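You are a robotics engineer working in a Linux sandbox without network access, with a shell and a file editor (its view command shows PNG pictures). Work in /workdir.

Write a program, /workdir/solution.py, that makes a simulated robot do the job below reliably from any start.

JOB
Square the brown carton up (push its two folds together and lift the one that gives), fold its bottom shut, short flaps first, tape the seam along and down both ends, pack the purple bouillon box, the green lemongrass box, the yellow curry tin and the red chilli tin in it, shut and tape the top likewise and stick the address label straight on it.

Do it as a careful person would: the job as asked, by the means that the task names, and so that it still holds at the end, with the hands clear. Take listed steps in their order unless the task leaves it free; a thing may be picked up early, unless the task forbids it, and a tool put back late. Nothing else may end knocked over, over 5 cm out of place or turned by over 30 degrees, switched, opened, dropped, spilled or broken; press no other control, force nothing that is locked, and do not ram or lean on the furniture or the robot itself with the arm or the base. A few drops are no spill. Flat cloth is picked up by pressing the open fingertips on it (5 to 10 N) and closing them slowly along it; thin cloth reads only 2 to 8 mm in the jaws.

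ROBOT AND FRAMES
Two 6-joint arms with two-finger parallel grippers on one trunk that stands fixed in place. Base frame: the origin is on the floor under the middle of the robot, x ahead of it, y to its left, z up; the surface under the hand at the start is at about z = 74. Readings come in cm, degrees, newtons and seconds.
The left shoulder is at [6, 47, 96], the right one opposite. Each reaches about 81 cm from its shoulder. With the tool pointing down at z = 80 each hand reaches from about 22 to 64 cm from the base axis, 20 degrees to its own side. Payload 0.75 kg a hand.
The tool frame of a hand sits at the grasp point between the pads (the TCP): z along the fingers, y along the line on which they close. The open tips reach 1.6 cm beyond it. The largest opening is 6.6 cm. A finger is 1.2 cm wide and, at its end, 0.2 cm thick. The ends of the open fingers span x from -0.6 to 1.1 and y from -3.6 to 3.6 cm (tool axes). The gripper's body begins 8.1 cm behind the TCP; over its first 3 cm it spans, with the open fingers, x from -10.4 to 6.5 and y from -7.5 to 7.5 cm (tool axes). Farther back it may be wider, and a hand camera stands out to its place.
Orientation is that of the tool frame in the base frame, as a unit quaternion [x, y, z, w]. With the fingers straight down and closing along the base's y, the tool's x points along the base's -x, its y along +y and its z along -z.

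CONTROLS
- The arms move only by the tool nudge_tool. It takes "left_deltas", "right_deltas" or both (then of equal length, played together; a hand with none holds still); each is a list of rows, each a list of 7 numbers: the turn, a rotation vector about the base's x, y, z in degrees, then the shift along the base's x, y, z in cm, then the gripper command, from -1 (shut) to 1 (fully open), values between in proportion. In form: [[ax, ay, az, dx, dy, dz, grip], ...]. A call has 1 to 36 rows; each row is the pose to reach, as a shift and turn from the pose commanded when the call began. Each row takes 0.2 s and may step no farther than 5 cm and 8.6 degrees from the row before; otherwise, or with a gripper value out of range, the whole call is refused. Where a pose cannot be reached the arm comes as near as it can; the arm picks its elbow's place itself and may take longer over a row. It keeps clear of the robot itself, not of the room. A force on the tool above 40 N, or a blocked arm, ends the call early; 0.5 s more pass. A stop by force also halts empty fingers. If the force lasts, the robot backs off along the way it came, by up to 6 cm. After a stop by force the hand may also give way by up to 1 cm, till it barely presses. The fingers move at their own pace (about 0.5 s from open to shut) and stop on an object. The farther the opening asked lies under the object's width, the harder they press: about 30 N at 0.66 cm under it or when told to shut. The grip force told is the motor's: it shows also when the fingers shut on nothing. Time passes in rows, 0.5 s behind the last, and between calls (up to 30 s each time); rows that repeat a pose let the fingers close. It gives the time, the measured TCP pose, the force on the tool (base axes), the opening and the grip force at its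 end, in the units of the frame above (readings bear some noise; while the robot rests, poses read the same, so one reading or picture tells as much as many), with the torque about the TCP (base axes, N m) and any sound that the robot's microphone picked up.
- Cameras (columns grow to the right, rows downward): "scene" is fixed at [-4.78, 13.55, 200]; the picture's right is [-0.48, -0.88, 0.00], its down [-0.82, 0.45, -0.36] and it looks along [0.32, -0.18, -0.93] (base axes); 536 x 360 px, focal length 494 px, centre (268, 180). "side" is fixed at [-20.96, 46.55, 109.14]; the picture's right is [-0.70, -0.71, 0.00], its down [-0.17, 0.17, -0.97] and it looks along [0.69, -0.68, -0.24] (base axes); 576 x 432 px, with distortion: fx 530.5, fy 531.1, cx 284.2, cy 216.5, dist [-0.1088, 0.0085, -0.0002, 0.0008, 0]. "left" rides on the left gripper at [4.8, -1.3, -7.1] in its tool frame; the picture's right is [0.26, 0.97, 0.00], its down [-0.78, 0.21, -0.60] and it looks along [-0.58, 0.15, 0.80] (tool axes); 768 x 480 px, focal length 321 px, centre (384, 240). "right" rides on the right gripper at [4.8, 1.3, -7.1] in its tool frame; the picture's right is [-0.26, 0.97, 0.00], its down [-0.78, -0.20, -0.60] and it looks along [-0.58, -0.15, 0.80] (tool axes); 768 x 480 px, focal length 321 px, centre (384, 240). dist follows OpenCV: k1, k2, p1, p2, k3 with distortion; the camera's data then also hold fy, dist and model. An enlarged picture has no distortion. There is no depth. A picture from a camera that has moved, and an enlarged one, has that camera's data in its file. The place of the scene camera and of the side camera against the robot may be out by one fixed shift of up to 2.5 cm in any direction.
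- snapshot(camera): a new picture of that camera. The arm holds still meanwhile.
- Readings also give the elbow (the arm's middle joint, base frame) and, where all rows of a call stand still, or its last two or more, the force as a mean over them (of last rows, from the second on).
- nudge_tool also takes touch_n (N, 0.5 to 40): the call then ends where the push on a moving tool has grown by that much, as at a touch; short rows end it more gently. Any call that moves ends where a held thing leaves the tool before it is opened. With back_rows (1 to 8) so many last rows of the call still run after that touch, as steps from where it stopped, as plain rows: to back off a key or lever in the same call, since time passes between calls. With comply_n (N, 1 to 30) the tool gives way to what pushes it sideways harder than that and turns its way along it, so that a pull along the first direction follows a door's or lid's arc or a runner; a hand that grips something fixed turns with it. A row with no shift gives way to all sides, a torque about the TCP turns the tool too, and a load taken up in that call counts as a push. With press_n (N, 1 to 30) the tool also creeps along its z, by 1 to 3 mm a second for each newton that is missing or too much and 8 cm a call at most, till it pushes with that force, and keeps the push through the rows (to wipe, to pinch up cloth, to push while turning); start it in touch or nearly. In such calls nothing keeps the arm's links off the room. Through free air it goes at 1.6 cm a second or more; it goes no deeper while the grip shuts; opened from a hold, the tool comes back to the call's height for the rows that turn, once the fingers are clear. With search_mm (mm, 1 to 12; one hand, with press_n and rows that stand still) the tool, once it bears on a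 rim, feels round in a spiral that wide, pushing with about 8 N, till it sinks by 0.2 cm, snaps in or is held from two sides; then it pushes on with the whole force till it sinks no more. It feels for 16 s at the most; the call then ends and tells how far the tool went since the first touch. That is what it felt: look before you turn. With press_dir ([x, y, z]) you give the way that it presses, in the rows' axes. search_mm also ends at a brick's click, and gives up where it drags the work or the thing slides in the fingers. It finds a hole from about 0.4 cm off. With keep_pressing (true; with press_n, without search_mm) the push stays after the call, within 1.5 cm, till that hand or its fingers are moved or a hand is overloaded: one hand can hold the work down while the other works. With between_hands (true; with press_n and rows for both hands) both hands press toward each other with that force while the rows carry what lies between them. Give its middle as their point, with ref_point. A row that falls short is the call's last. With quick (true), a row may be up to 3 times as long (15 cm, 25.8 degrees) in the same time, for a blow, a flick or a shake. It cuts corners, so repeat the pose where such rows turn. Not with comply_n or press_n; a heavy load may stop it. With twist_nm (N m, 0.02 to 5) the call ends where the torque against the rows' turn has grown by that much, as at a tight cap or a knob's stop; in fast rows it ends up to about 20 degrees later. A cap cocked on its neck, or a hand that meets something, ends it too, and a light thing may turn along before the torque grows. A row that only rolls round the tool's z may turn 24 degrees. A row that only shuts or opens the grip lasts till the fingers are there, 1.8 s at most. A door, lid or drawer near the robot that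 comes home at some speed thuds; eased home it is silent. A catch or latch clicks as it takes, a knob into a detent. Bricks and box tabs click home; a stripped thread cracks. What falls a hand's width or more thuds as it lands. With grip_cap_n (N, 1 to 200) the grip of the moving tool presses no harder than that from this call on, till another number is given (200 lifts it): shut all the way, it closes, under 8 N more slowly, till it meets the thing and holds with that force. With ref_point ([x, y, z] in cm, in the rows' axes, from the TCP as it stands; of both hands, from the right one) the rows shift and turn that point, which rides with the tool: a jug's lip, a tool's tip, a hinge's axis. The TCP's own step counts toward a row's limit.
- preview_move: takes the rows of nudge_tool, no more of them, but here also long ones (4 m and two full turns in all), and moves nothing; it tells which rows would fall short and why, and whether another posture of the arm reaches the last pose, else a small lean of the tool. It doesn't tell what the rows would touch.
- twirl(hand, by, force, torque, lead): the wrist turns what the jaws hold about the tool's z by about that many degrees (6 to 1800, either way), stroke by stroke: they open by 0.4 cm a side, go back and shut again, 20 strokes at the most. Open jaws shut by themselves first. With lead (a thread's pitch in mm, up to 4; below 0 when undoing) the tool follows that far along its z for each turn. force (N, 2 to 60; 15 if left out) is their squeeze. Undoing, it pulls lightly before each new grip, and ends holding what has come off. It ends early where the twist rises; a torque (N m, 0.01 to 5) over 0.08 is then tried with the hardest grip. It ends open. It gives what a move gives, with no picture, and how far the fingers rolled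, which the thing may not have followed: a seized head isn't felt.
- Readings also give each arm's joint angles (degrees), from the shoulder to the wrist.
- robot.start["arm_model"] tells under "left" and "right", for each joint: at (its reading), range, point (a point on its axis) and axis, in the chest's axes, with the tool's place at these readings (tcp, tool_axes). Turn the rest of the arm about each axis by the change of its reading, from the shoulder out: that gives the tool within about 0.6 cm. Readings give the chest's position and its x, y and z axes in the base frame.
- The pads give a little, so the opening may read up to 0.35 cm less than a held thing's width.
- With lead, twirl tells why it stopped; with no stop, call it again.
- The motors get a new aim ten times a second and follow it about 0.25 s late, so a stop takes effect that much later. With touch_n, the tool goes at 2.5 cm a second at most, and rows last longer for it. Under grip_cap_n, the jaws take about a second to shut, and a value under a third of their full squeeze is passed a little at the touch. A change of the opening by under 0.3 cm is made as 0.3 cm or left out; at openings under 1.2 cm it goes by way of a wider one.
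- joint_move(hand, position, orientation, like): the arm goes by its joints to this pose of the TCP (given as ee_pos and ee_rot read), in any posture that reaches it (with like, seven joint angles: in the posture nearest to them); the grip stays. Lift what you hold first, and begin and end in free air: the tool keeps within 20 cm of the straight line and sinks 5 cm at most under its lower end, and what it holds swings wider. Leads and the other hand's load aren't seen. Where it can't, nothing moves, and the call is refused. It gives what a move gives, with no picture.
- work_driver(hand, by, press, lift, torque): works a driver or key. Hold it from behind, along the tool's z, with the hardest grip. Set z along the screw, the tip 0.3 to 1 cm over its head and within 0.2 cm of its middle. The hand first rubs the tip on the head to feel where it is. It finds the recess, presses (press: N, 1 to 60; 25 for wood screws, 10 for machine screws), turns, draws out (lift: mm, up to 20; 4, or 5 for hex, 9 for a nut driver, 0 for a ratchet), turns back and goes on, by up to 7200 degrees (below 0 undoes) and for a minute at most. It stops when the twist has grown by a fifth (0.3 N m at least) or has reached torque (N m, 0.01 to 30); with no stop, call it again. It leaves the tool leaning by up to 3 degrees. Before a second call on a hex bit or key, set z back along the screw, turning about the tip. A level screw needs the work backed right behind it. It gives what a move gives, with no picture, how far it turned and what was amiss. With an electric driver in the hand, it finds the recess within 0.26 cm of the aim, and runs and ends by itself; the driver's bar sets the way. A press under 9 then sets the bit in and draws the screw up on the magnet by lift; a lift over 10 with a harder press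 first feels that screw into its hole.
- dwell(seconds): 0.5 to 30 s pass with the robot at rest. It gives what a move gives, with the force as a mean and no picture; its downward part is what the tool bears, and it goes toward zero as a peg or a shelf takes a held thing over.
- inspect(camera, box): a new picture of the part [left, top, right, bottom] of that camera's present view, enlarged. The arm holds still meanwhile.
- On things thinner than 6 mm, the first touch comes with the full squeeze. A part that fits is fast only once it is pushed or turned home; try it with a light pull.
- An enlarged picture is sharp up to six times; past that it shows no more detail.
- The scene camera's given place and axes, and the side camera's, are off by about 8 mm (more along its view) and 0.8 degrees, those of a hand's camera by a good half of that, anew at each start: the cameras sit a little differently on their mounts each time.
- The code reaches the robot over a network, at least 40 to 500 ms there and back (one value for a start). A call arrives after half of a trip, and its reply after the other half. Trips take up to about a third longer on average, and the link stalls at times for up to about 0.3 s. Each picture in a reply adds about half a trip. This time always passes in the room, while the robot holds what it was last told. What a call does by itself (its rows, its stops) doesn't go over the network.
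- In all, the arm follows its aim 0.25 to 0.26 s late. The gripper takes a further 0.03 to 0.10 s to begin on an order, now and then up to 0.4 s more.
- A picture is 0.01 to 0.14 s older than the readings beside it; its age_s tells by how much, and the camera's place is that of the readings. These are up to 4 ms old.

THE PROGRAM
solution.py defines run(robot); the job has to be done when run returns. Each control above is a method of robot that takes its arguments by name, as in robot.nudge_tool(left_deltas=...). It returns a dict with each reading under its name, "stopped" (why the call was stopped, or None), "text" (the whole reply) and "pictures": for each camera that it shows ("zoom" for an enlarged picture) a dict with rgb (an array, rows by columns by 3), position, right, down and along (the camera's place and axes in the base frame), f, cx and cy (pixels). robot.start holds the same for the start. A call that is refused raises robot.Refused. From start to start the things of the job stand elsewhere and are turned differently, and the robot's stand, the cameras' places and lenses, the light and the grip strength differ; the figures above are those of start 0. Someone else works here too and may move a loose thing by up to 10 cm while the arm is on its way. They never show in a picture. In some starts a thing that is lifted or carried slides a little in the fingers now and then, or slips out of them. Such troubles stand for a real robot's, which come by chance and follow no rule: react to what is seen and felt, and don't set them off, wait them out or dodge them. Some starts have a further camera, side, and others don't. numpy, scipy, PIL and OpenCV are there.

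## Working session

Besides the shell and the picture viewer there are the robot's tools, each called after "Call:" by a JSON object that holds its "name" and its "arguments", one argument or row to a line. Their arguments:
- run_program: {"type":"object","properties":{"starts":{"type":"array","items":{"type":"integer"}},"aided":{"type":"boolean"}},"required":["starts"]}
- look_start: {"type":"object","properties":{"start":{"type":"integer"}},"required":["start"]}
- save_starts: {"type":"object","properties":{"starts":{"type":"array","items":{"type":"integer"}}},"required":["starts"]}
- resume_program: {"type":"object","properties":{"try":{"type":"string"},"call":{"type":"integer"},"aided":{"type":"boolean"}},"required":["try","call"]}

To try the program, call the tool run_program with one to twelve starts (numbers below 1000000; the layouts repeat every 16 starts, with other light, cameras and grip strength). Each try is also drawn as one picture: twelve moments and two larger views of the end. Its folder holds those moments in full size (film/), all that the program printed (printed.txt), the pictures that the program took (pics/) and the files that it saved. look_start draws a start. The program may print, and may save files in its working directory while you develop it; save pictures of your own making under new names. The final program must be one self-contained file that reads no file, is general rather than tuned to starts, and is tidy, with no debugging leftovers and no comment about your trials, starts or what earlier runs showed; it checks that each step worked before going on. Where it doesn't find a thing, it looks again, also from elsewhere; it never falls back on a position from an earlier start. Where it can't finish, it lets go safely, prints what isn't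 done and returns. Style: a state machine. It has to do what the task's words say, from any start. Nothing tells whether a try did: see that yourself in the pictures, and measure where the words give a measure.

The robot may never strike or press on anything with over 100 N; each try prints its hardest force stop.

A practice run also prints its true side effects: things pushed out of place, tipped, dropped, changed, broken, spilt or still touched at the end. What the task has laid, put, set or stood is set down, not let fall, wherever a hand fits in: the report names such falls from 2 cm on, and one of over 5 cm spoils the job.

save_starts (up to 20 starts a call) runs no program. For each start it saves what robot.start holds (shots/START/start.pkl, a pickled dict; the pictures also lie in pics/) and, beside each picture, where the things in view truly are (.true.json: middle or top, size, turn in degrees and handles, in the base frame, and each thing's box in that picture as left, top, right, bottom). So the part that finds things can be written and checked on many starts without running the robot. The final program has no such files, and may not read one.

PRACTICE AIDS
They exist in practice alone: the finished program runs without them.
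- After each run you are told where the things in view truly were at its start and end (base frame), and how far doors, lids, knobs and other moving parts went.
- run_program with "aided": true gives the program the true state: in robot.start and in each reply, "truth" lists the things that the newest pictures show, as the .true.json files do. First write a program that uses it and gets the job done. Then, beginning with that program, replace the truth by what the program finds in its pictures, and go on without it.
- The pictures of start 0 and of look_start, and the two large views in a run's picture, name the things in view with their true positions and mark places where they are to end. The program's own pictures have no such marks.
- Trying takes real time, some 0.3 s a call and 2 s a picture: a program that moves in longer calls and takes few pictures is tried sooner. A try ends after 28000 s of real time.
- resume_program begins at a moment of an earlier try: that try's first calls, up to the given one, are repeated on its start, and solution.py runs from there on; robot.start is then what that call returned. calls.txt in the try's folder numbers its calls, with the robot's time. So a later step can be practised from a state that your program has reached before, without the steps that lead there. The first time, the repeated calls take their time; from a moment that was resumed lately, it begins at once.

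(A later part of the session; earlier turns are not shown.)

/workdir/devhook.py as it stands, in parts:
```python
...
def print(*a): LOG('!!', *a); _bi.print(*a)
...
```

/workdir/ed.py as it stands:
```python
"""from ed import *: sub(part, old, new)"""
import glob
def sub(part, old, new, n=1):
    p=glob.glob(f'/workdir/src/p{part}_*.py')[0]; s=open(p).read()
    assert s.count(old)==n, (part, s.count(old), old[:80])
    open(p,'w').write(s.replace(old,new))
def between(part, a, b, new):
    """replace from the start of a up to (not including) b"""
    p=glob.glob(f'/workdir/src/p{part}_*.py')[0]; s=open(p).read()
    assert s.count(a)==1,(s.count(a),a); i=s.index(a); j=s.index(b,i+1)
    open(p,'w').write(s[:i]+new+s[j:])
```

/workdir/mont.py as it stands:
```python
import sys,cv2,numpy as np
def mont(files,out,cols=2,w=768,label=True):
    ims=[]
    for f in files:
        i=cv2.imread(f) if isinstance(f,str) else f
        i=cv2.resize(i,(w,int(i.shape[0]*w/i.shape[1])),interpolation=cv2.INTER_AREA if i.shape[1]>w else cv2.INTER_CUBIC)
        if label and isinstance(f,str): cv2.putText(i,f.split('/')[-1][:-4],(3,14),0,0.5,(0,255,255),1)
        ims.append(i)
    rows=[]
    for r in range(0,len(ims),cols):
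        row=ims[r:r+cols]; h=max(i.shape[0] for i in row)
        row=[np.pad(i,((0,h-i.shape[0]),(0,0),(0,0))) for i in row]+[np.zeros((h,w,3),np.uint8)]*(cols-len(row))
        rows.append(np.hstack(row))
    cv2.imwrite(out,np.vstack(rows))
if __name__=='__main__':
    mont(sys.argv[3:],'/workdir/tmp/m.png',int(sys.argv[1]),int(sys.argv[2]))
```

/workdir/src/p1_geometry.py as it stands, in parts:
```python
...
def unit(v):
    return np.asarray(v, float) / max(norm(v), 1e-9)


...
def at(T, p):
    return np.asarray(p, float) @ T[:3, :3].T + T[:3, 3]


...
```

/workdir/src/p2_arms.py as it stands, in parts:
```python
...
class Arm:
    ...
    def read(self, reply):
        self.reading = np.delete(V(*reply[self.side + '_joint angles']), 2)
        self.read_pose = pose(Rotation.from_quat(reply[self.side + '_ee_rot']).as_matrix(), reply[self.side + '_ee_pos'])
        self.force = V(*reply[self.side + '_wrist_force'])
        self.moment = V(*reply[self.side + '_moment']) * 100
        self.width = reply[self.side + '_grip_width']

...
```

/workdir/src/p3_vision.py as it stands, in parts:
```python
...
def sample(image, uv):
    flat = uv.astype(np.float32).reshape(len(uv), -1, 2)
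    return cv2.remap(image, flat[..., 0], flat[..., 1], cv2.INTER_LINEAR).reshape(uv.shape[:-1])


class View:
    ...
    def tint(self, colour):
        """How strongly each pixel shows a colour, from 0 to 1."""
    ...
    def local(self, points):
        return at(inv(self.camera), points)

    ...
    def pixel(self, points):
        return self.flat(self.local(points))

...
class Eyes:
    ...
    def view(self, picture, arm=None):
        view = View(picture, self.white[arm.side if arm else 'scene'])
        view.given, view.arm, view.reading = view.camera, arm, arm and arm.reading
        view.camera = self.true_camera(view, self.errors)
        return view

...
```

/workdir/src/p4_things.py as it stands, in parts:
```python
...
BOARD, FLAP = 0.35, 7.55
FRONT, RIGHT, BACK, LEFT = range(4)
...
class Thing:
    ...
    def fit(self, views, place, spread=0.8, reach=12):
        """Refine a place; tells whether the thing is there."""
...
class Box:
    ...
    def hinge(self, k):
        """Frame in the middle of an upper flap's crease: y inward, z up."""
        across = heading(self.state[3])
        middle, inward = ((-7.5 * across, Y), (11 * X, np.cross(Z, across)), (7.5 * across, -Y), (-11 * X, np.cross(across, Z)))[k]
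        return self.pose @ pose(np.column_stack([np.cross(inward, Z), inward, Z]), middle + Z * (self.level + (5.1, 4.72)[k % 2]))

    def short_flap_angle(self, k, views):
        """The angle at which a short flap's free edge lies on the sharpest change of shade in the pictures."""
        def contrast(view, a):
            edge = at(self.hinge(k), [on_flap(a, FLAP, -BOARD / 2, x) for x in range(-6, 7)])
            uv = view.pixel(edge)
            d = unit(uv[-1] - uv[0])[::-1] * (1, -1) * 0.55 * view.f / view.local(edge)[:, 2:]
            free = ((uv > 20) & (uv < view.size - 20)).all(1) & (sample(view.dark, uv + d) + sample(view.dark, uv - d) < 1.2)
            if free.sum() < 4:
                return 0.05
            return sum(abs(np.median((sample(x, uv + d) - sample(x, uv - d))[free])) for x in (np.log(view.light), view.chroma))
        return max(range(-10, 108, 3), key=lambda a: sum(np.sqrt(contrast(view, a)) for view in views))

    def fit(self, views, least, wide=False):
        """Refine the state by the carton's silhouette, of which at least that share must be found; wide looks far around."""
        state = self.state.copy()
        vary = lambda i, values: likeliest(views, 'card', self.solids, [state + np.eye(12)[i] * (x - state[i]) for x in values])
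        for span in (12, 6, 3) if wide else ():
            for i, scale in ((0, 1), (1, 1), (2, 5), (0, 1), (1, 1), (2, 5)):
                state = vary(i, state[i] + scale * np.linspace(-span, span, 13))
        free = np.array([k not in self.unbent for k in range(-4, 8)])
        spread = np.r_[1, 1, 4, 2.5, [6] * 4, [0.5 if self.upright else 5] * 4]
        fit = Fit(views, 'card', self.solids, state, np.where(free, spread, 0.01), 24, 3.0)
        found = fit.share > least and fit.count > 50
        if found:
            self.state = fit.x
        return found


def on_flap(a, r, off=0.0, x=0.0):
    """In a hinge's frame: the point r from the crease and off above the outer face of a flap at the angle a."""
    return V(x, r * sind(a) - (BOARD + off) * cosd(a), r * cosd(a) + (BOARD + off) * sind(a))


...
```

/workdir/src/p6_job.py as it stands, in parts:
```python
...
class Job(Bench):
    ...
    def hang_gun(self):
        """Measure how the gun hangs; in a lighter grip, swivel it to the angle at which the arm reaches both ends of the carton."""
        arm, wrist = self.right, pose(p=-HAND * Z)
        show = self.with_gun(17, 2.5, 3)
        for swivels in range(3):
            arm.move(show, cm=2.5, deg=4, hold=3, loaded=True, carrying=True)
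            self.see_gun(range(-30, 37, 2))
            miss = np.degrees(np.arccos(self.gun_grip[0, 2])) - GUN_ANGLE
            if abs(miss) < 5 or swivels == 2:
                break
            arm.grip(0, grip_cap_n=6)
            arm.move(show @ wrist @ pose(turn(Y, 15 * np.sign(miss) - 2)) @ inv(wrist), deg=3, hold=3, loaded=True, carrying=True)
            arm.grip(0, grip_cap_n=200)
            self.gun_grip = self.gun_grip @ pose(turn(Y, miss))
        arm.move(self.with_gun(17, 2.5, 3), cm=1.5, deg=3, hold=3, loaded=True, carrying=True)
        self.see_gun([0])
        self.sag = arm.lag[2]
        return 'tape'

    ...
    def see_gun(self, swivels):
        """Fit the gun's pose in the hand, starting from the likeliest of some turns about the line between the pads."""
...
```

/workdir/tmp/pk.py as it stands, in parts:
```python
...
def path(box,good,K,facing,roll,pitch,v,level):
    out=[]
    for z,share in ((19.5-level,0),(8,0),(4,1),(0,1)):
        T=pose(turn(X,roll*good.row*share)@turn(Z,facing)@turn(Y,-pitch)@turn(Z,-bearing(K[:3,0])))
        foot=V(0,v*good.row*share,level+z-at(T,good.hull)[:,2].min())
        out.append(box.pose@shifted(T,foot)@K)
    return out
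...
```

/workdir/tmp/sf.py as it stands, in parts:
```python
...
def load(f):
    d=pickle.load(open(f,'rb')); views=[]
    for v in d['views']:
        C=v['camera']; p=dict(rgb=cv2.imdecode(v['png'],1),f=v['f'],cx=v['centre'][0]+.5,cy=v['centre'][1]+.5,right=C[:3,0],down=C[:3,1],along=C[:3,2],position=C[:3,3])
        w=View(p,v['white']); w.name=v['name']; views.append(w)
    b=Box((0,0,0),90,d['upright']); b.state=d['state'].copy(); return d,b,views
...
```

```bash
cd /workdir && sed -n 736,1003p runs/105_start50/log.txt | grep -v 'snaps\|inspe\|dwell\|joint\|preview' | cut -c1-200 | sed -n 1,62p
```

```text
== short_flaps at call 548 t 730 cpu 33
    fit 550_117 card share 0.98 n 163 x[41.1 -14.5 -45.2 91.3 -24.9 0. -25.2 0. 90. 90. 90. 90. ] sd 0.06
      truth front[45.8 -8.6 79.2] yaw -45.0 tilt 90 mid[40.6 -14.3 79.2] b-26 f-25 l0 r-0 sq87
551 731s pinch_flap:1506<short_flaps:1537 nudge R1 tip[40.5 -15 98 ] lag[-0 -0.1 -0.2] a0 F[-2 -4 -3] w4.99
    fit 555_118 card share 0.79 n 169 x[40.9 -14.4 -45.5 92.5 -24.2 0. -25.7 0. 90. 90. 90. 90. ] sd 0.06
      truth front[45.8 -8.6 79.2] yaw -45.0 tilt 90 mid[40.6 -14.3 79.2] b-26 f-25 l0 r-0
556 735s pinch_flap:1509<short_flaps:1537 nudge R5 tip[49.1 -22.2 89.5] lag[-0.3 -0.1 -0.3] a1 F[2 1 3] w4.99
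557 736s pinch_flap:1510<short_flaps:1537 nudge R2 tip[49 -22.2 89.3] lag[-0.2 -0.1 -0 ] a0 F[7 6 7] w0.26
558 739s short_flaps:1540 nudge R11 tip[45.8 -19.7 87.6] lag[-0 0.2 -0.1] a1 F[0 -0 2] w0.26
559 741s short_flaps:1541 nudge R6 tip[47.2 -21.3 89 ] lag[0.2 0.2 -0 ] a1 F[-1 -1 0] w0.26
560 742s short_flaps:1542 nudge R1 tip[47.2 -21.1 89.2] lag[0.2 0.1 -0.2] a0 F[4 4 -2] w6.59
561 743s short_flaps:1543 nudge R3 tip[47.7 -21.7 93.8] lag[0.3 0 -0 ] a0 F[1 -0 -4] w6.59
    fit 563_119 card share 0.82 n 248 x[40.5 -14.5 -47.2 92.4 -24. 21.1 -26. 0. 90. 90. 90. 90. ] sd 0.05
      truth front[45.6 -8.9 79.2] yaw -46.0 tilt 90 mid[40.3 -14.4 79.2] b-26 f-25 l0 r20
564 745s short_flaps:1546 nudge L1 tip[33.4 69.7 105.1] lag[0.1 0.1 0 ] a0 F[3 2 -0] w6.56 R1 tip[47.8 -21.7 93.8] lag[0.3 -0.1 -0.1] a0 F[1 1 -5] w6.59
    fit 573_120 card share 0.73 n 285 x[40.4 -14.7 -47.1 92.6 -22. 21.1 -28.1 0. 90. 89.9 90. 90. ] sd 0.06
      truth front[45.6 -8.9 79.2] yaw -46.0 tilt 90 b-26 f-25 l0 r20 sq87
574 756s short_flaps:1558 nudge L7 tip[31.6 -3.1 80.6] lag[0 -0.3 0.2] a0 F[-3 7 2] w6.56 R7 tip[51.5 -24.1 88.6] lag[-0 -0.1 -0 ] a0 F[2 0 3] w6.59
575 762s short_flaps:1572 nudge R25 tip[48.3 -21.3 79.4] lag[0.1 0.1 -0.1] a0 F[-1 -0 5] w2.27
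    fit 577_121 card share 0.92 n 175 x[40.2 -14.2 -47.5 88.7 -24.4 90. -25.7 0. 90. 89.9 90. 90. ] sd 0.09
      truth front[45.5 -8.9 79.2] yaw -47.0 tilt 90 mid[40.1 -14.4 79.2] l0 r157 sq87
578 764s short_flaps:1569 nudge L5 tip[30.6 -1.2 87.5] lag[-0.1 -0.1 -0.1] a0 F[1 -0 -4] w6.56
579 771s short_flaps:1572 nudge L28 tip[34.4 -5.9 79.7] lag[-0 0.2 -0.4] a1 F[6 -13 -0] w2.37
581 779s short_flaps:1582 nudge L15 tip[35.7 -6.8 89.7] lag[-0.2 -0.1 0.5] a0 F[1 -2 -4] w6.59 R15 tip[46.9 -20.3 90 ] lag[0.3 0.3 0.1] a1 F[1 0 -4] w6.59
582 780s short_flaps:1585 nudge L4 tip[30.8 -1.7 93 ] lag[0 0 0.2] a0 F[4 -10 1] w6.59 R4 tip[48.6 -25.5 91.9] lag[0.4 0.4 0.3] a1 F[-0 1 -4] w6.59
    fit 585_122 card share 0.82 n 409 x[40.2 -15.1 -47.3 93.1 -21.2 87.2 -28.6 91.5 90. 89.9 90. 90. ] sd 0.06
      truth front[45.5 -9.3 79.2] yaw -47.0 tilt 90 mid[40.1 -14.8 79.2] b-26 f-25 l94 r96 sq87
    short flaps [-21.2  50.  -28.6  95. ]
    short_flaps:1590
      truth front[45.5 -9.3 79.2] yaw -47.0 tilt 90 mid[ 40.1 -14.8  79.2] b-26 f-25 l94 r96 sq87
!! short_flaps: a short flap does not stay down
589 782s clear:1265<let_go:1273 nudge R2 tip[48.4 -25.6 91.7] lag[0.2 0.1 0.1] a0 F[10 3 -1] w6.59
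590 784s clear:1268<let_go:1273 nudge R8 tip[48.9 -27 101.1] lag[0.3 0 0.5] a1 F[1 0 -3] w6.59
591 785s clear:1265<let_go:1273 nudge L2 tip[30.8 -1.7 93.1] lag[0 -0 -0] a0 F[4 -9 0] w6.59
== short_flaps at call 594 t 791 cpu 36
    fit 595_123 card share 0.99 n 202 x[40.6 -14.9 -47.1 91.7 -25. 50. -25.3 92.4 90. 89.9 90. 90. ] sd 0.08
      truth front[45.5 -9.3 79.2] yaw -47.0 tilt 90 
596 792s short_flaps:1546 nudge L1 tip[33.4 69.7 105.3] lag[0.1 0.1 -0.3] a0 F[4 2 0] w6.59 R1 tip[32.6 -69.6 104.7] lag[0.1 -0.1 0.1] a0 F[4 -4 2] w6.59
    fit 602_124 card share 0.77 n 333 x[40.3 -15.2 -47.3 93.1 -21.8 50. -28.3 94.9 90. 89.9 90. 90. ] sd 0.06
      truth front[45.5 -9.3 79.2] yaw -47.0 tilt 90 b-26 f-25 l94 r96 sq87
603 802s short_flaps:1558 nudge L6 tip[31.4 -3.8 81.1] lag[0.2 0 -0.2] a0 F[-3 8 2] w6.59 R6 tip[51 -24.6 88.4] lag[0.3 -0.1 0.3] a1 F[1 0 3] w6.59
604 808s short_flaps:1572 nudge R25 tip[48.1 -21.9 79.2] lag[0.1 0.2 0.1] a0 F[-4 -2 4] w2.21
    fit 606_125 card share 0.81 n 213 x[40.5 -15. -47.3 92.5 -24.8 90. -25.6 92.7 90. 89.9 90. 90. ] sd 0.11
      truth front[45.5 -9.3 79.2] yaw -47.0 tilt 90 mid[40.1 -14.8 79.2] l94 r159 sq87
607 809s short_flaps:1569 nudge L5 tip[30.3 -2.3 87.2] lag[0.2 0 0.1] a0 F[1 0 -5] w6.59
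608 816s short_flaps:1572 nudge L28 tip[34.6 -6.6 79.3] lag[0 0.3 -0 ] a0 F[4 -12 -1] w2.43
610 824s short_flaps:1582 nudge L15 tip[36 -7.4 89.5] lag[-0.1 -0.2 0.7] a0 F[1 -1 -4] w6.56 R15 tip[46.6 -20.9 89.6] lag[0.4 0.4 0.6] a1 F[-0 0 -5] w6.59
611 825s short_flaps:1585 nudge L4 tip[30.8 -2.5 92.9] lag[0.1 -0.1 0.3] a1 F[5 -11 0] w6.56 R4 tip[48.6 -25.6 91.6] lag[0.5 0.2 0.6] a1 F[0 -0 -4] w6.59
    fit 614_126 card share 0.83 n 381 x[40.1 -15.4 -48.1 93.3 -20.9 87.1 -28.9 90.6 90. 89.9 90. 90. ] sd 0.06
      truth front[45.5 -9.6 79.2] yaw -47.0 tilt 90 mid[40. -15.1 79.2] b-26 f-25 l95 r97 sq87
    short flaps [-20.9  47.  -28.9  92. ]
    short_flaps:1590
      truth front[45.5 -9.6 79.2] yaw -47.0 tilt 90 mid[ 40.  -15.1  79.2] b-26 f-25 l95 r97 sq87
!! short_flaps: a short flap does not stay down
618 827s clear:1265<let_go:1273 nudge R2 tip[48.4 -25.6 91.4] lag[0.2 0.1 0.2] a0 F[6 2 -2] w6.59
619 829s clear:1268<let_go:1273 nudge R8 tip[49 -27.1 100.5] lag[0.2 0.1 0.7] a1 F[-0 -0 -4] w6.59
620 830s clear:1265<let_go:1273 nudge L2 tip[30.7 -2.5 93 ] lag[0 -0 -0] a0 F[3 -7 0] w6.56
621 832s clear:1268<let_go:1273 nudge L8 tip[29.3 -2.1 102.7] lag[-0.1 0.2 0 ] a0 F[-3 10 -4] w6.56
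== short_flaps at call 624 t 838 cpu 39
    fit 625_127 card share 0.98 n 221 x[40.5 -15.2 -47.8 91.7 -24.9 47. -25.4 90.1 90. 89.9 90. 90. ] sd 0.08
      truth front[45.5 -9.6 79.2] yaw -47.0 tilt 90 
626 839s short_flaps:1546 nudge L1 tip[33.4 69.9 105 ] lag[0.1 -0 -0 ] a0 F[1 0 -4] w6.56 R1 tip[32.6 -69.6 104.6] lag[0.1 -0 0.1] a0 F[3 -3 3] w6.59
```

```bash
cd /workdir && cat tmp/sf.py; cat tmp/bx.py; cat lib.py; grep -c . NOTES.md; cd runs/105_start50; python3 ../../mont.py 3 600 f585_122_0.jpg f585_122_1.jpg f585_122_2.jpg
```

```text
from lib import *
def load(f):
    d=pickle.load(open(f,'rb')); views=[]
    for v in d['views']:
        C=v['camera']; p=dict(rgb=cv2.imdecode(v['png'],1),f=v['f'],cx=v['centre'][0]+.5,cy=v['centre'][1]+.5,right=C[:3,0],down=C[:3,1],along=C[:3,2],position=C[:3,3])
        w=View(p,v['white']); w.name=v['name']; views.append(w)
    b=Box((0,0,0),90,d['upright']); b.state=d['state'].copy(); return d,b,views
if __name__=='__main__':
  for log in sorted(glob.glob('runs/100_*/log.txt')+glob.glob('runs/093_*/log.txt')):
    L=open(log).read().split('\n')
    for i,l in enumerate(L):
        if l.startswith('    short flaps'):
            n=[x for x in L[i-4:i] if x.startswith('    fit')][-1].split()[1][:3]; f=log.replace('log.txt',f'box_{n}.pkl')
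            if not os.path.exists(f): continue
            d,b,views=load(f); half='top' if d['upright'] else 'bottom'
            t={k.split()[2][0]:round(v['now']) for k,v in d['truth'].items() if 'now' in v and half in k}
            print(f[5:],l[16:50],t,[[b.short_flap_angle(k,[v]) for v in views] for k in (RIGHT,LEFT)])
from lib import *
def load(p):
    d=pickle.load(open(p,'rb')); vs=[]
    for v in d['views']:
        C=v['camera']; pic=dict(rgb=cv2.imdecode(v['png'],1),f=v['f'],cx=v['centre'][0]+.5,cy=v['centre'][1]+.5,right=C[:3,0],down=C[:3,1],along=C[:3,2],position=C[:3,3])
        vs.append(View(pic,v['white']))
    t=d['truth']; c=t.get('brown carton'); mid=None
    if c:
        mid=V(*c['centre'][:2])+7.68*heading(c['yaw']+90)[:2]*(-1 if d['upright'] else 1)
        if 'brown carton back wall' in t: mid=(V(*c['centre'])+t['brown carton back wall']['centre'])[:2]/2
    d['mid'],d['yaw'],d['vs']=mid,c and c['yaw'],vs
    return d
"""exec the parts into one namespace: from lib import *"""
import glob,os,sys,pickle,json,time
for _f in sorted(glob.glob('/workdir/src/p*.py')): exec(compile(open(_f).read(),_f,'exec'),globals())
np.set_printoptions(precision=2,suppress=True,linewidth=170)
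def load_pic(path):
    p=json.load(open(path.replace('.png','.json'))); p={k:(np.array(v,float) if isinstance(v,list) else v) for k,v in p.items()}
    p['rgb']=cv2.imread(path)[...,::-1].copy(); return p
def drawn(view,solids,colour=None):
    im=np.ascontiguousarray(view.rgb[...,::-1]); S=view.local(np.array(solids))
    for uv,W in view.outlines(S).values(): cv2.polylines(im,[np.round(uv*8).astype(np.int32)],True,(255,200,0),1,cv2.LINE_AA,3)
    r=colour and view.rim(S)
    if r:
        st=np.maximum(r[4],.9); f,g,h=find_edges(view.tint(colour),view.hidden(colour),r[2],r[3]*st[:,None],5); hit=g&(np.abs(f*st/r[4])<2.5)
        for p,a,b in zip(r[2],hit,h):
            if a or not b: cv2.circle(im,tuple(np.round(p).astype(int).tolist()),2,(0,255,0) if a else (0,0,255),-1)
    return im
class _R:
    start={}; Refused=KeyError
def load_job(path):
    class U(pickle.Unpickler):
        def persistent_load(s,p): return _R if p=='robot' else globals()[p]
    h=open(path,'rb'); pickle.load(h); return U(h).load()
85
```

View /workdir/tmp/m.png

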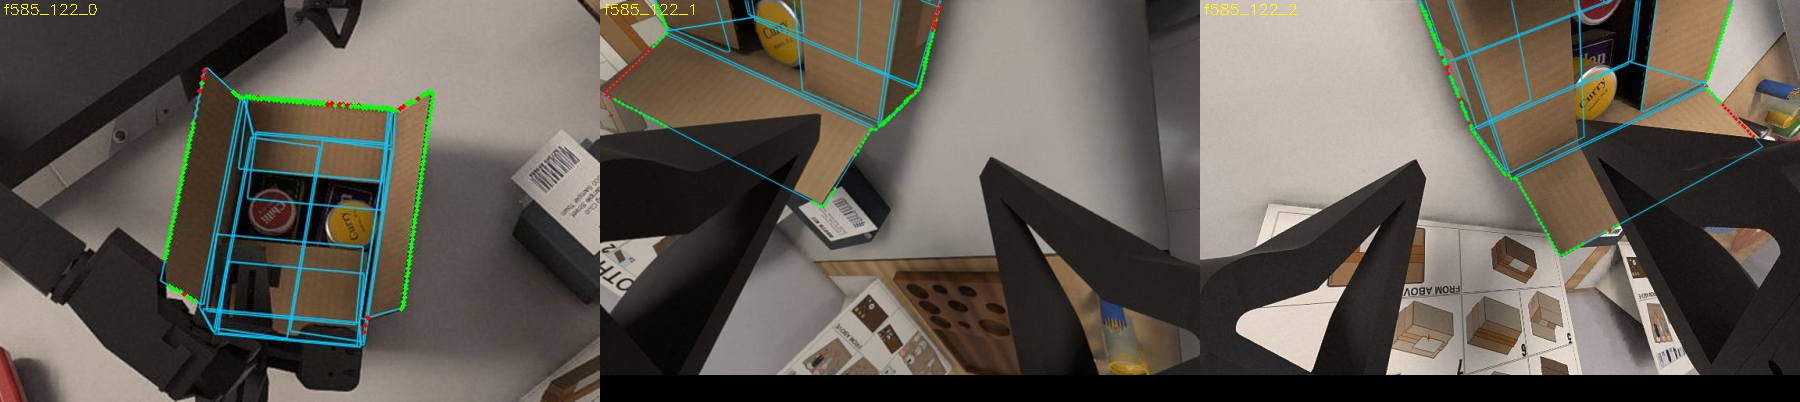

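```bash
cd /workdir && cat > tmp/sf2.py <<'EOF'
from lib import *
sys.path.insert(0,'tmp')
from sf import load
cases=[]
for log in sorted(glob.glob('runs/09*/log.txt')+glob.glob('runs/10*/log.txt')):
    L=open(log).read().split('\n')
    for i,l in enumerate(L):
        if l.startswith('    short flaps'):
            fs=[x for x in L[i-4:i] if x.startswith('    fit')]
            if not fs: continue
            n=fs[-1].split()[1].split('_')[0]; f=log.replace('log.txt',f'box_{n}.pkl')
            if not os.path.exists(f): continue
            d,b,views=load(f); half='top' if d['upright'] else 'bottom'
            t={k.split()[2][0]:round(v['now']) for k,v in d['truth'].items() if 'now' in v and half in k}
            cases.append((f,d['upright'],t))
pickle.dump(cases,open('tmp/sf_cases.pkl','wb'))
print(len(cases))
for f,u,t in cases:
    if min(t.get('l',90),t.get('r',90))<87: print(f,u,t)
EOF
PYTHONPATH=.:$PYTHONPATH python3 tmp/sf2.py; grep -h 'short flaps' runs/10[0-5]*/log.txt | awk '{print}' | wc -l
```

```text
50
runs/100_start42/box_715.pkl True {'r': 96, 'l': 63, 'b': -26, 'f': -25}
runs/100_start42/box_750.pkl True {'r': 96, 'l': 63, 'b': -26, 'f': -25}
runs/100_start42/box_813.pkl True {'r': 96, 'l': 64, 'b': -6, 'f': -12}
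runs/100_start42/box_849.pkl True {'r': 96, 'l': 64, 'b': -6, 'f': -12}
runs/100_start42/box_885.pkl True {'r': 96, 'l': 64, 'b': -6, 'f': -12}
runs/105_start56/box_573.pkl True {'r': 94, 'l': 86, 'b': -24, 'f': -25}
runs/105_start59/box_184.pkl False {'l': 7, 'f': -1, 'r': 97, 'b': -8}
40
```

```bash
cd /workdir && cat > tmp/sf3.py <<'EOF'
from lib import *
sys.path.insert(0,'tmp')
from sf import load
cases=pickle.load(open('tmp/sf_cases.pkl','rb'))
A=np.arange(-10,108,3)
def curve(self,k,view,mode):
    card=view.tint('card')*(view.chroma<0.8); shade=np.log(view.light)
    out=[]
    for a in A:
        line=lambda r: at(self.hinge(k), [on_flap(a, r, -BOARD / 2, x) for x in range(-6, 7)])
        edge=line(FLAP); uv=view.pixel(edge)
        d = unit(uv[-1] - uv[0])[::-1] * (1, -1) * 0.55 * view.f / view.local(edge)[:, 2:]
        d*=np.sign(d[6]@(view.pixel(line(0))[6]-uv[6]))
        free = ((uv > 20) & (uv < view.size - 20)).all(1) & (sample(view.dark, uv + d) + sample(view.dark, uv - d) < 1.2)
        if free.sum()<4: out.append(0.05); continue
        diff=[(sample(x, uv + d) - sample(x, uv - d)) for x in (shade, view.chroma)]
        c=np.minimum(sample(card,uv+d),sample(card,uv+2*d))>0.4
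        if mode==0: v=sum(abs(np.median(x[free])) for x in diff)
        elif mode==1: v=sum(abs(np.median((x*c)[free])) for x in diff)
        elif mode==2: v=sum(abs(np.percentile((x*c)[free],50)) for x in diff)*c[free].mean()**2
        elif mode==3: v=np.percentile(((abs(diff[0])+abs(diff[1]))*c)[free],25)
        out.append(v)
    return np.array(out)
res={m:[] for m in range(4)}
for f,u,t in cases:
    d,b,views=load(f)
    for k,n in ((LEFT,'l'),(RIGHT,'r')):
        if n not in t: continue
        for m in res:
            s=sum(np.sqrt(curve(b,k,v,m)) for v in views)
            res[m].append((f[5:-4],n,t[n],A[s.argmax()],s[A>=83].max()/s[A<78].max()))
for m in res:
    ok=[r for r in res[m] if r[2]>83]; bad=[r for r in res[m] if r[2]<=83]
    print(m,'ok worst',[(r[0],r[1],r[2],r[3],round(r[4],2)) for r in sorted(ok,key=lambda r:r[4])[:8]])
    print('   bad',[(r[2],r[3],round(r[4],2)) for r in bad])
EOF
PYTHONPATH=.:$PYTHONPATH python3 tmp/sf3.py | sed 's/np.int64//g; s/np.float64//g; s/np.float32//g'
```

```text
0 ok worst [('105_start50/box_645', 'r', 98, (50), (0.75)), ('105_start50/box_614', 'r', 97, (47), (0.79)), ('105_start50/box_585', 'r', 96, (50), (0.83)), ('105_start50/box_708', 'r', 97, (47), (0.99)), ('093_start36/box_189', 'l', 99, (104), (1.02)), ('100_start41/box_585', 'r', 95, (101), (1.02)), ('100_start47/box_162', 'r', 99, (101), (1.04)), ('105_start63/box_544', 'r', 94, (92), (1.06))]
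   bad [(63, (65), (0.96)), (63, (107), (1.01)), (64, (65), (0.58)), (64, (65), (0.99)), (64, (65), (0.97)), (7, (8), (0.28))]
1 ok worst [('093_start36/box_189', 'l', 99, (104), (1.02)), ('100_start41/box_585', 'r', 95, (101), (1.12)), ('100_start47/box_162', 'r', 99, (101), (1.16)), ('105_start59/box_184', 'r', 97, (98), (1.17)), ('105_start58/box_588', 'r', 91, (89), (1.19)), ('105_start63/box_544', 'r', 94, (92), (1.2)), ('100_start41/box_184', 'r', 99, (101), (1.23)), ('105_start50/box_614', 'r', 97, (101), (1.27))]
   bad [(63, (65), (0.76)), (63, (65), (0.93)), (64, (62), (0.6)), (64, (65), (0.57)), (64, (65), (0.54)), (7, (8), (0.25))]
2 ok worst [('093_start36/box_189', 'l', 99, (104), (1.02)), ('100_start47/box_162', 'r', 99, (101), (1.16)), ('105_start59/box_184', 'r', 97, (98), (1.16)), ('100_start41/box_585', 'r', 95, (101), (1.2)), ('105_start58/box_588', 'r', 91, (89), (1.25)), ('100_start41/box_184', 'r', 99, (101), (1.25)), ('105_start63/box_544', 'r', 94, (92), (1.27)), ('105_start50/box_614', 'r', 97, (104), (1.27))]
   bad [(63, (65), (0.58)), (63, (65), (0.81)), (64, (62), (0.6)), (64, (65), (0.42)), (64, (65), (0.43)), (7, (8), (0.25))]
3 ok worst [('100_start41/box_184', 'r', 99, (62), (1.0)), ('105_start50/box_614', 'r', 97, (104), (1.15)), ('100_start47/box_162', 'r', 99, (98), (1.17)), ('093_start36/box_189', 'l', 99, (104), (1.24)), ('100_start41/box_585', 'r', 95, (95), (1.31)), ('105_start53/box_218', 'r', 98, (101), (1.31)), ('100_start42/box_177', 'l', 99, (101), (1.33)), ('105_start53/box_652', 'r', 94, (92), (1.34))]
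   bad [(63, (65), (0.44)), (63, (65), (0.91)), (64, (59), (0.8)), (64, (65), (0.37)), (64, (65), (0.42)), (7, (8), (0.27))]
```

```bash
cd /workdir && python3 - <<'EOF'
from ed import *
between(4,"    def short_flap_angle(self, k, views):","    def fit(self, views, least",'''    def short_flap_angle(self, k, views):
        """The angle at which a short flap's free edge lies on the sharpest change from card to something else."""
        def contrast(view, card, a):
            edge = at(self.hinge(k), [on_flap(a, FLAP, -BOARD / 2, x) for x in range(-6, 7)])
            uv = view.pixel(edge)
            d = unit(uv[-1] - uv[0])[::-1] * (1, -1) * 0.55 * view.f / view.local(edge)[:, 2:]
            d *= np.sign(d[6] @ (view.pixel(self.hinge(k)[:3, 3]) - uv[6]))
            free = ((uv > 20) & (uv < view.size - 20)).all(1) & (sample(view.dark, uv + d) + sample(view.dark, uv - d) < 1.2)
            if free.sum() < 4:
                return 0.05
            uv, d = uv[free], d[free]
            on_card = np.minimum(sample(card, uv + d), sample(card, uv + 2 * d)) > 0.4
            steps = [np.median((sample(x, uv + d) - sample(x, uv - d)) * on_card) for x in (np.log(view.light), view.chroma)]
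            return np.abs(steps).sum() * on_card.mean() ** 2
        cards = [view.tint('card') * (view.chroma < 0.8) for view in views]
        return max(range(-10, 108, 3), key=lambda a: sum(np.sqrt(contrast(*x, a)) for x in zip(views, cards)) * (1.1 if a > 82 else 1))

''')
sub(6,"self.see_gun(range(-30, 37, 2))","self.see_gun(range(-30, 57, 2))")
EOF
cat > tmp/sf4.py <<'EOF'
from lib import *
sys.path.insert(0,'tmp')
from sf import load
for f,u,t in pickle.load(open('tmp/sf_cases.pkl','rb')):
    d,b,views=load(f)
    for k,n in ((LEFT,'l'),(RIGHT,'r')):
        if n in t:
            a=b.short_flap_angle(k,views)
            if abs(a-t[n])>8: print(f,n,t[n],a)
EOF
PYTHONPATH=.:$PYTHONPATH python3 tmp/sf4.py; sed -n 885,914p runs/105_start50/log.txt | grep -v 'snaps\|inspe\|dwell\|joint\|preview' | cut -c1-200;  sed -n 1004,1180p runs/105_start50/log.txt | grep -v 'snaps\|inspe\|dwell\|joint\|preview' | cut -c1-200 | grep -v 'clear:\|fetch_gun:' | sed -n 14,100p
```

```text
== short_flaps at call 655 t 886 cpu 41
    fit 656_131 card share 0.97 n 222 x[40.4 -15.5 -49.2 91.7 -24.9 50. -25.3 95.7 90. 89.9 90. 90. ] sd 0.08
      truth front[45.5 -10.1 79.2] yaw -49.0 tilt 90 
657 887s short_flaps:1546 nudge L1 tip[33.6 69.9 105.2] lag[-0 -0.1 -0.2] a0 F[0 0 -4] w6.59 R1 tip[32.5 -69.5 104.5] lag[0.2 -0.1 0.2] a0 F[2 -2 0] w6.56
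    fit 663_132 card share 0.75 n 305 x[40. -15.8 -49.4 93.1 -20.7 50. -29.2 98.1 90. 90. 90. 90. ] sd 0.06
      truth front[45.5 -10.1 79.2] yaw -49.0 tilt 90 b-26 f-25 l95 r98 sq87
664 895s short_flaps:1558 nudge L6 tip[31.9 -4.4 80.9] lag[-0.2 0.3 -0.1] a0 F[-4 10 3] w6.59 R6 tip[50.3 -25.5 88.3] lag[0.3 -0.1 0.3] a1 F[2 0 2] w6.56
665 899s short_flaps:1572 nudge R25 tip[48 -21.1 85.2] lag[-0.2 -1.3 -5.8] a4 F[-1 0 1] w5.70 STOP stopped in row 17 (right hand): the force on the tool passed its limit at 46 N (the readings are from
    short_flaps:1572 play:324 play:423
      truth front[46.5 -9.6 79.2] yaw -46.0 tilt 90 mid[ 41.1 -15.1  79.2] b-26 f-25 l95 r97 sq87
!! short_flaps: stopped in row 17 (right hand): the force on the tool passed its limit at 46 N (the readings are from after the stop); the commanded pose is now the measured one
669 900s clear:1265<let_go:1273 nudge R2 tip[48 -21.4 85.2] lag[-0 0.3 -0.1] a0 F[8 3 -3] w6.59
670 902s clear:1268<let_go:1273 nudge R8 tip[48.1 -23.3 95 ] lag[-0 0.5 -0.2] a0 F[1 0 -4] w6.59
671 903s clear:1265<let_go:1273 nudge L2 tip[32.2 -4.3 80.9] lag[-0.1 0 -0.1] a0 F[0 -2 1] w6.59
672 906s clear:1268<let_go:1273 nudge L8 tip[30.4 -2.5 90.5] lag[0.1 -0.1 -0.4] a1 F[0 -0 -5] w6.59
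== short_flaps at call 676 t 912 cpu 43
      truth front[45.8 -9.4 79.2] yaw -47.0 tilt 90 mid[40.5 -14.9 79.2] b-23 f-25 l95 r97 sq87
761 1030s long_flaps:1617 nudge L6 tip[44.4 -4.4 88.7] lag[0.2 -0.1 0.3] a1 F[-4 6 1] w4.96 R6 tip[31.3 -26.3 87.6] lag[0.1 0.2 0 ] a0 F[-4 -4 -1] w6.59
762 1031s long_flaps:1618 nudge L2 tip[44.4 -4.6 88.8] lag[0.1 0 0.2] a0 F[-6 6 2] w0.26
763 1032s long_flaps:1622 nudge L2 tip[44.4 -4.6 88.8] lag[0.1 0 0.1] a0 F[-6 6 1] w0.26
764 1037s long_flaps:1623 nudge R22 tip[38.8 -19.8 83.2] lag[-0.7 -0.1 -0.5] a1 F[3 1 8] w6.59
    fit 766_146 card share 0.79 n 244 x[42.5 -14.3 -46. 91.9 90. 91. -24.7 87.8 89.9 89.9 89.9 90. ] sd 0.04
      truth front[47.2 -8.6 79.2] yaw -46.0 tilt 90 mid[42. -14.2 79.2] b87 f-25 l95 r97
767 1042s long_flaps:1628 nudge L17 tip[41.4 -8.2 87 ] lag[-1.2 -0.9 0.1] a2 F[-4 17 3] w0.26 R17 tip[40.3 -19.1 82.9] lag[-0.3 -0 -0.2] a1 F[-7 -5 8] w6.59
768 1045s long_flaps:1631 nudge L15 tip[39.4 -11.7 84.9] lag[-0.5 1.1 -3.5] a4 F[3 -6 18] w4.54
769 1047s long_flaps:1634 nudge R5 tip[37.7 -21.3 92.5] lag[0.1 0 0.2] a0 F[-0 0 -5] w6.59
    fit 772_147 card share 0.83 n 336 x[43.3 -14.1 -43.6 91.8 93.6 89.8 92.9 88. 89.9 89.9 89.9 90. ] sd 0.04
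      truth front[47.8 -8.2 79.2] yaw -43.0 tilt 90 mid[42.8 -14. 79.2] b90 f90 l95 r98 sq87
== fetch_gun at call 770 t 1049 cpu 49
    fit 774_148 red share 0.76 n 100 x[46.1 -49.2 -14.4] sd 0.05 | tin [40.3, -16.0, 79.9] -82.0 t0
    fit 779_149 red share 0.93 n 95 x[45.9 -49.4 -14.4] sd 0.07 | tin [40.3, -16.0, 79.9] -82.0 t0 | gun [46.2, -49.2, 76.9] -14.0 t0
== hang_gun at call 783 t 1068 cpu 49
784 1070s hang_gun:1686 nudge R7 tip[58.1 -26.7 104.1] lag[0.2 0.2 0.9] a1 F[-10 -2 -7] w2.18
    fit 786_150 tape share 0.60 n 110 x[0.8 -0.4 0.7 -1.7 3.5 -1.6] sd 0.16 roll [59. -30.6 96. ] roller [54.3 -27.6 85.4] | gun [58.0, -29.1, 99.6] -105.0 t86
787 1072s hang_gun:1695 nudge R5 tip[58 -26.1 104.8] lag[0.2 0.1 1.3] a2 F[12 2 -4] w2.18
    fit 789_151 tape share 0.54 n 102 x[-0. -0.3 0.1 -0.6 0.4 -0.4] sd 0.16 roll [59.2 -29.9 96.6] roller [54.8 -26.4 85.9] | gun [57.8, -28.4, 100.2] -82.0 t88
== tape at call 787 t 1072 cpu 50
790 1074s roll:1720<tape:1734 nudge R10 tip[60.7 -28.9 96.6] lag[0.2 0.1 1.4] a2 F[13 1 -4] w2.18 M[-7 -5 15]
791 1076s roll:1720<tape:1736 nudge R5 tip[60.1 -28.6 96.8] lag[-0.6 1.9 1.2] a3 F[16 -2 -4] w2.21 M[-6 -86 13] | heard: rip
792 1083s roll:1720<tape:1740 nudge R34 tip[52.1 -20.7 106.4] lag[0.3 0.1 1.1] a2 F[10 4 -0] w2.18 M[-9 20 3] | heard: rip, rip
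    fit 794_152 card share 0.74 n 271 x[43.3 -14.1 -43.9 92. 97.4 89.7 94. 85.8 89.9 89.9 89.9 90. ] sd 0.06
      truth front[47.8 -8.1 79.2] yaw -43.0 tilt 90 mid[42.8 -13.9 79.2] b90 f90 l95 r98 sq87
795 1089s roll:1720<tape:1742 nudge R22 tip[46 -14.7 105.1] lag[-0.2 0.4 -1 ] a1 F[6 3 7] w2.18 M[-27 1 0] | heard: rip, rip, rip
796 1092s tape:1747 nudge L13 tip[40.3 -3.3 92.3] lag[-0.2 -0.2 0 ] a0 F[6 -10 -2] w6.59
799 1098s tape:1750 nudge L12 tip[45.6 -5.9 81.9] lag[-0.5 0.7 -3.1] a2 F[-18 14 25] w6.59
    fit 801_153 card share 0.61 n 121 x[43.3 -13.9 -47.4 94.8 97.4 89.2 97.2 84.6 89.9 89.9 89.9 90. ] sd 0.10
      truth front[47.8 -8.1 79.2] yaw -43.0 tilt 90 b90 f90 l95 r98 sq87
802 1104s roll:1720<tape:1752 nudge R27 tip[37.3 -5.5 106.3] lag[0.2 0.2 0.7] a1 F[-1 -2 -9] w2.18 M[22 12 11] | heard: rip, rip, rip
803 1108s roll:1720<tape:1753 nudge R14 tip[25.1 7.5 96.2] lag[0.3 0.4 1.4] a2 F[1 -13 -3] w2.18 M[-7 43 -1]
804 1110s roll:1720<tape:1754 nudge R9 tip[25.3 7.9 96.5] lag[0.1 0.1 0.9] a1 F[0 -11 -3] w2.18 M[11 36 13]
805 1111s roll:1720<tape:1755 nudge R3 tip[25.3 7.8 95.2] lag[0.1 0.1 0.8] a1 F[-0 2 -2] w2.18 M[2 17 -13]
806 1114s roll:1720<tape:1756 nudge R10 tip[27.1 6.2 92.1] lag[0.7 0.1 1 ] a1 F[-1 -3 0] w2.18 M[-6 37 -22]
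807 1117s roll:1720<tape:1758 nudge R12 tip[30.2 3 95.9] lag[0.3 0.1 1.4] a1 F[1 11 -7] w2.18 M[8 14 -10]
808 1118s roll:1720<tape:1758 nudge R6 tip[31.6 1.5 97.3] lag[0.5 -0.1 1.2] a1 F[1 12 -6] w2.18 M[10 24 -9]
809 1120s roll:1720<tape:1758 nudge R6 tip[33.1 -0.3 98.3] lag[0.7 -0.1 1.1] a2 F[1 12 -5] w2.18 M[4 28 -6]
810 1122s roll:1720<tape:1758 nudge R6 tip[34.8 -2.1 99.1] lag[0.7 -0.3 0.8] a2 F[2 11 -4] w2.18 M[-4 20 -12]
    tape:1761 hear:1726
      truth front[50.1 -9.9 79.2] yaw -46.0 tilt 90 b90 f90 l95 r98 sq87
!! tape: the blade did not cut the tape
814 1130s lay_gun:1776<let_go:1273 nudge R36 tip[43.9 -48.7 115 ] lag[0.1 -0 0.4] a1 F[-3 0 -5] w2.18 | heard: snap
815 1133s lay_gun:1776<let_go:1273 nudge R10 tip[44.2 -50.8 97.9] lag[0.5 -0.2 0.5] a1 F[1 0 -1] w2.18
816 1138s lay_gun:1777<let_go:1273 nudge R21 tip[40.5 -50 75.5] lag[0.3 -0 0.1] a0 F[-6 0 1] w2.18
817 1139s lay_gun:1779<let_go:1273 nudge R2 tip[40.7 -50 75.6] lag[0.1 0 0 ] a0 F[-3 1 2] w6.56
818 1140s lay_gun:1780<let_go:1273 nudge R5 tip[40.7 -50.1 86.8] lag[0.1 0.1 -0.2] a0 F[1 0 -5] w6.56
== hold_shut at call 825 t 1153 cpu 50
    fit 826_154 card share 0.89 n 140 x[45.5 -15.8 -46.5 92.2 97.2 89.2 97.2 82.5 89.9 89.9 89.9 90. ] sd 0.04
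      truth front[50.3 -10.1 79.2] yaw -46.0 tilt 90 
827 1154s hold_shut:1814 nudge L1 tip[33.5 69.6 105.1] lag[0.1 0.1 -0.1] a0 F[1 1 -4] w6.59
830 1161s hold_shut:1816 nudge L14 tip[41.8 -12.3 84.9] lag[-0.6 1 -3.1] a4 F[4 -6 17] w6.59
    fit 832_155 card share 0.85 n 302 x[45.5 -15.9 -46.6 91.7 99. 88.9 102.6 81.3 89.9 89.9 89.9 90. ] sd 0.04
      truth front[50.4 -10.2 79.2] yaw -46.0 tilt 90 mid[45.1 -15.8 79.2] b90 f90 l95 r98 sq87
== fetch_gun at call 830 t 1161 cpu 51
    fit 834_156 red share 0.76 n 101 x[46. -49.4 -14.5] sd 0.05 | tin [42.5, -17.5, 79.9] -84.0 t0
    fit 838_157 red share 0.92 n 97 x[45.7 -49.6 -14.4] sd 0.07 | tin [42.5, -17.5, 79.9] -84.0 t0 | gun [46.1, -49.3, 76.9] -14.0 t0
== hang_gun at call 842 t 1178 cpu 51
843 1180s hang_gun:1686 nudge R7 tip[59.7 -28.9 104.6] lag[0.1 0.1 0.5] a1 F[-10 -2 -7] w2.18
    fit 845_158 tape share 0.34 n 68 x[1.2 0.3 1.2 -0.4 -0.6 2.6] sd 0.19 roll [60.2 -31.8 95.6] roller [56.3 -27.4 85.1] | gun [59.9, -30.9, 99.7] -14.0 t92
846 1182s hang_gun:1695 nudge R5 tip[60 -29 106.3] lag[0.1 0.1 0.5] a1 F[-11 -2 -8] w2.18
    fit 848_159 tape share 0.44 n 80 x[-0.1 0. -0. 0.1 -0.2 0.3] sd 0.21 roll [60.6 -32.1 97.4] roller [56.7 -28.1 86.8] | gun [60.2, -31.1, 101.6] -39.0 t90
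== tape at call 846 t 1182 cpu 52
849 1185s roll:1720<tape:1734 nudge R10 tip[62.8 -32.1 95.9] lag[0.2 0 1.5] a2 F[16 0 -5] w2.18 M[-11 0 14]
850 1186s roll:1720<tape:1736 nudge R5 tip[62.1 -31.1 96.8] lag[-0.4 1.1 1.5] a2 F[14 -0 -5] w2.18 M[16 -72 -7]
851 1187s roll:1720<tape:1736 nudge R2 tip[62 -31 96.9] lag[-0.4 1.4 1.5] a3 F[11 -2 -4] w2.18 M[-5 -88 3]
852 1188s roll:1720<tape:1736 nudge R2 tip[61.9 -31 96.8] lag[-0.5 1.7 1.6] a3 F[3 -3 -4] w2.21 M[1 -101 5] | heard: rip
853 1196s roll:1720<tape:1740 nudge R35 tip[54.7 -23.4 107.1] lag[0.1 -0 1.1] a2 F[12 5 -1] w2.18 M[-11 27 3] | heard: rip, rip
    fit 855_160 card share 0.68 n 231 x[45.3 -16. -48.6 93.6 102. 88.7 106.4 82.6 89.9 89.9 89.9 90. ] sd 0.10
      truth front[50.3 -10.1 79.2] yaw -46.0 tilt 90 mid[45. -15.6 79.2] b90 f90 l95 r98 sq87
856 1201s roll:1720<tape:1742 nudge R22 tip[48.5 -17.2 105.4] lag[-0.2 0.1 -0.5] a1 F[7 4 3] w2.18 M[-3 10 -1] | heard: rip
857 1204s tape:1747 nudge L13 tip[43.2 -4.3 92.7] lag[-0.2 0 -0 ] a1 F[6 -10 -2] w6.59
    tape:1749 goto:378
      truth front[ 50.3 -10.1  79.2] yaw -46.0 tilt 90 mid[ 45.  -15.6  79.2] b90 f90 l95 r98 sq87
!! tape: out of the left arm's reach
861 1212s lay_gun:1776<let_go:1273 nudge R36 tip[44.2 -51.2 103.9] lag[0 0.3 0.2] a1 F[11 -1 -1] w2.18 | heard: snap
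862 1214s lay_gun:1776<let_go:1273 nudge R3 tip[44.5 -51.5 98.1] lag[-0 0.4 0.3] a0 F[-0 1 -0] w2.18
863 1218s lay_gun:1777<let_go:1273 nudge R21 tip[40.8 -50.1 75.7] lag[-0.1 -0 -0.1] a0 F[-5 1 1] w2.18
864 1220s lay_gun:1779<let_go:1273 nudge R2 tip[40.9 -50.1 75.7] lag[-0.3 -0 -0.1] a0 F[-5 1 2] w6.56
865 1221s lay_gun:1780<let_go:1273 nudge R5 tip[40.9 -50.2 86.7] lag[-0.2 0.1 -0.1] a1 F[0 0 -4] w6.56
== hold_shut at call 871 t 1232 cpu 52
    fit 872_161 card share 0.88 n 145 x[45.5 -15.8 -46.6 92.2 102.9 88.7 106.3 80.9 89.9 89.9 89.9 90. ] sd 0.04
```

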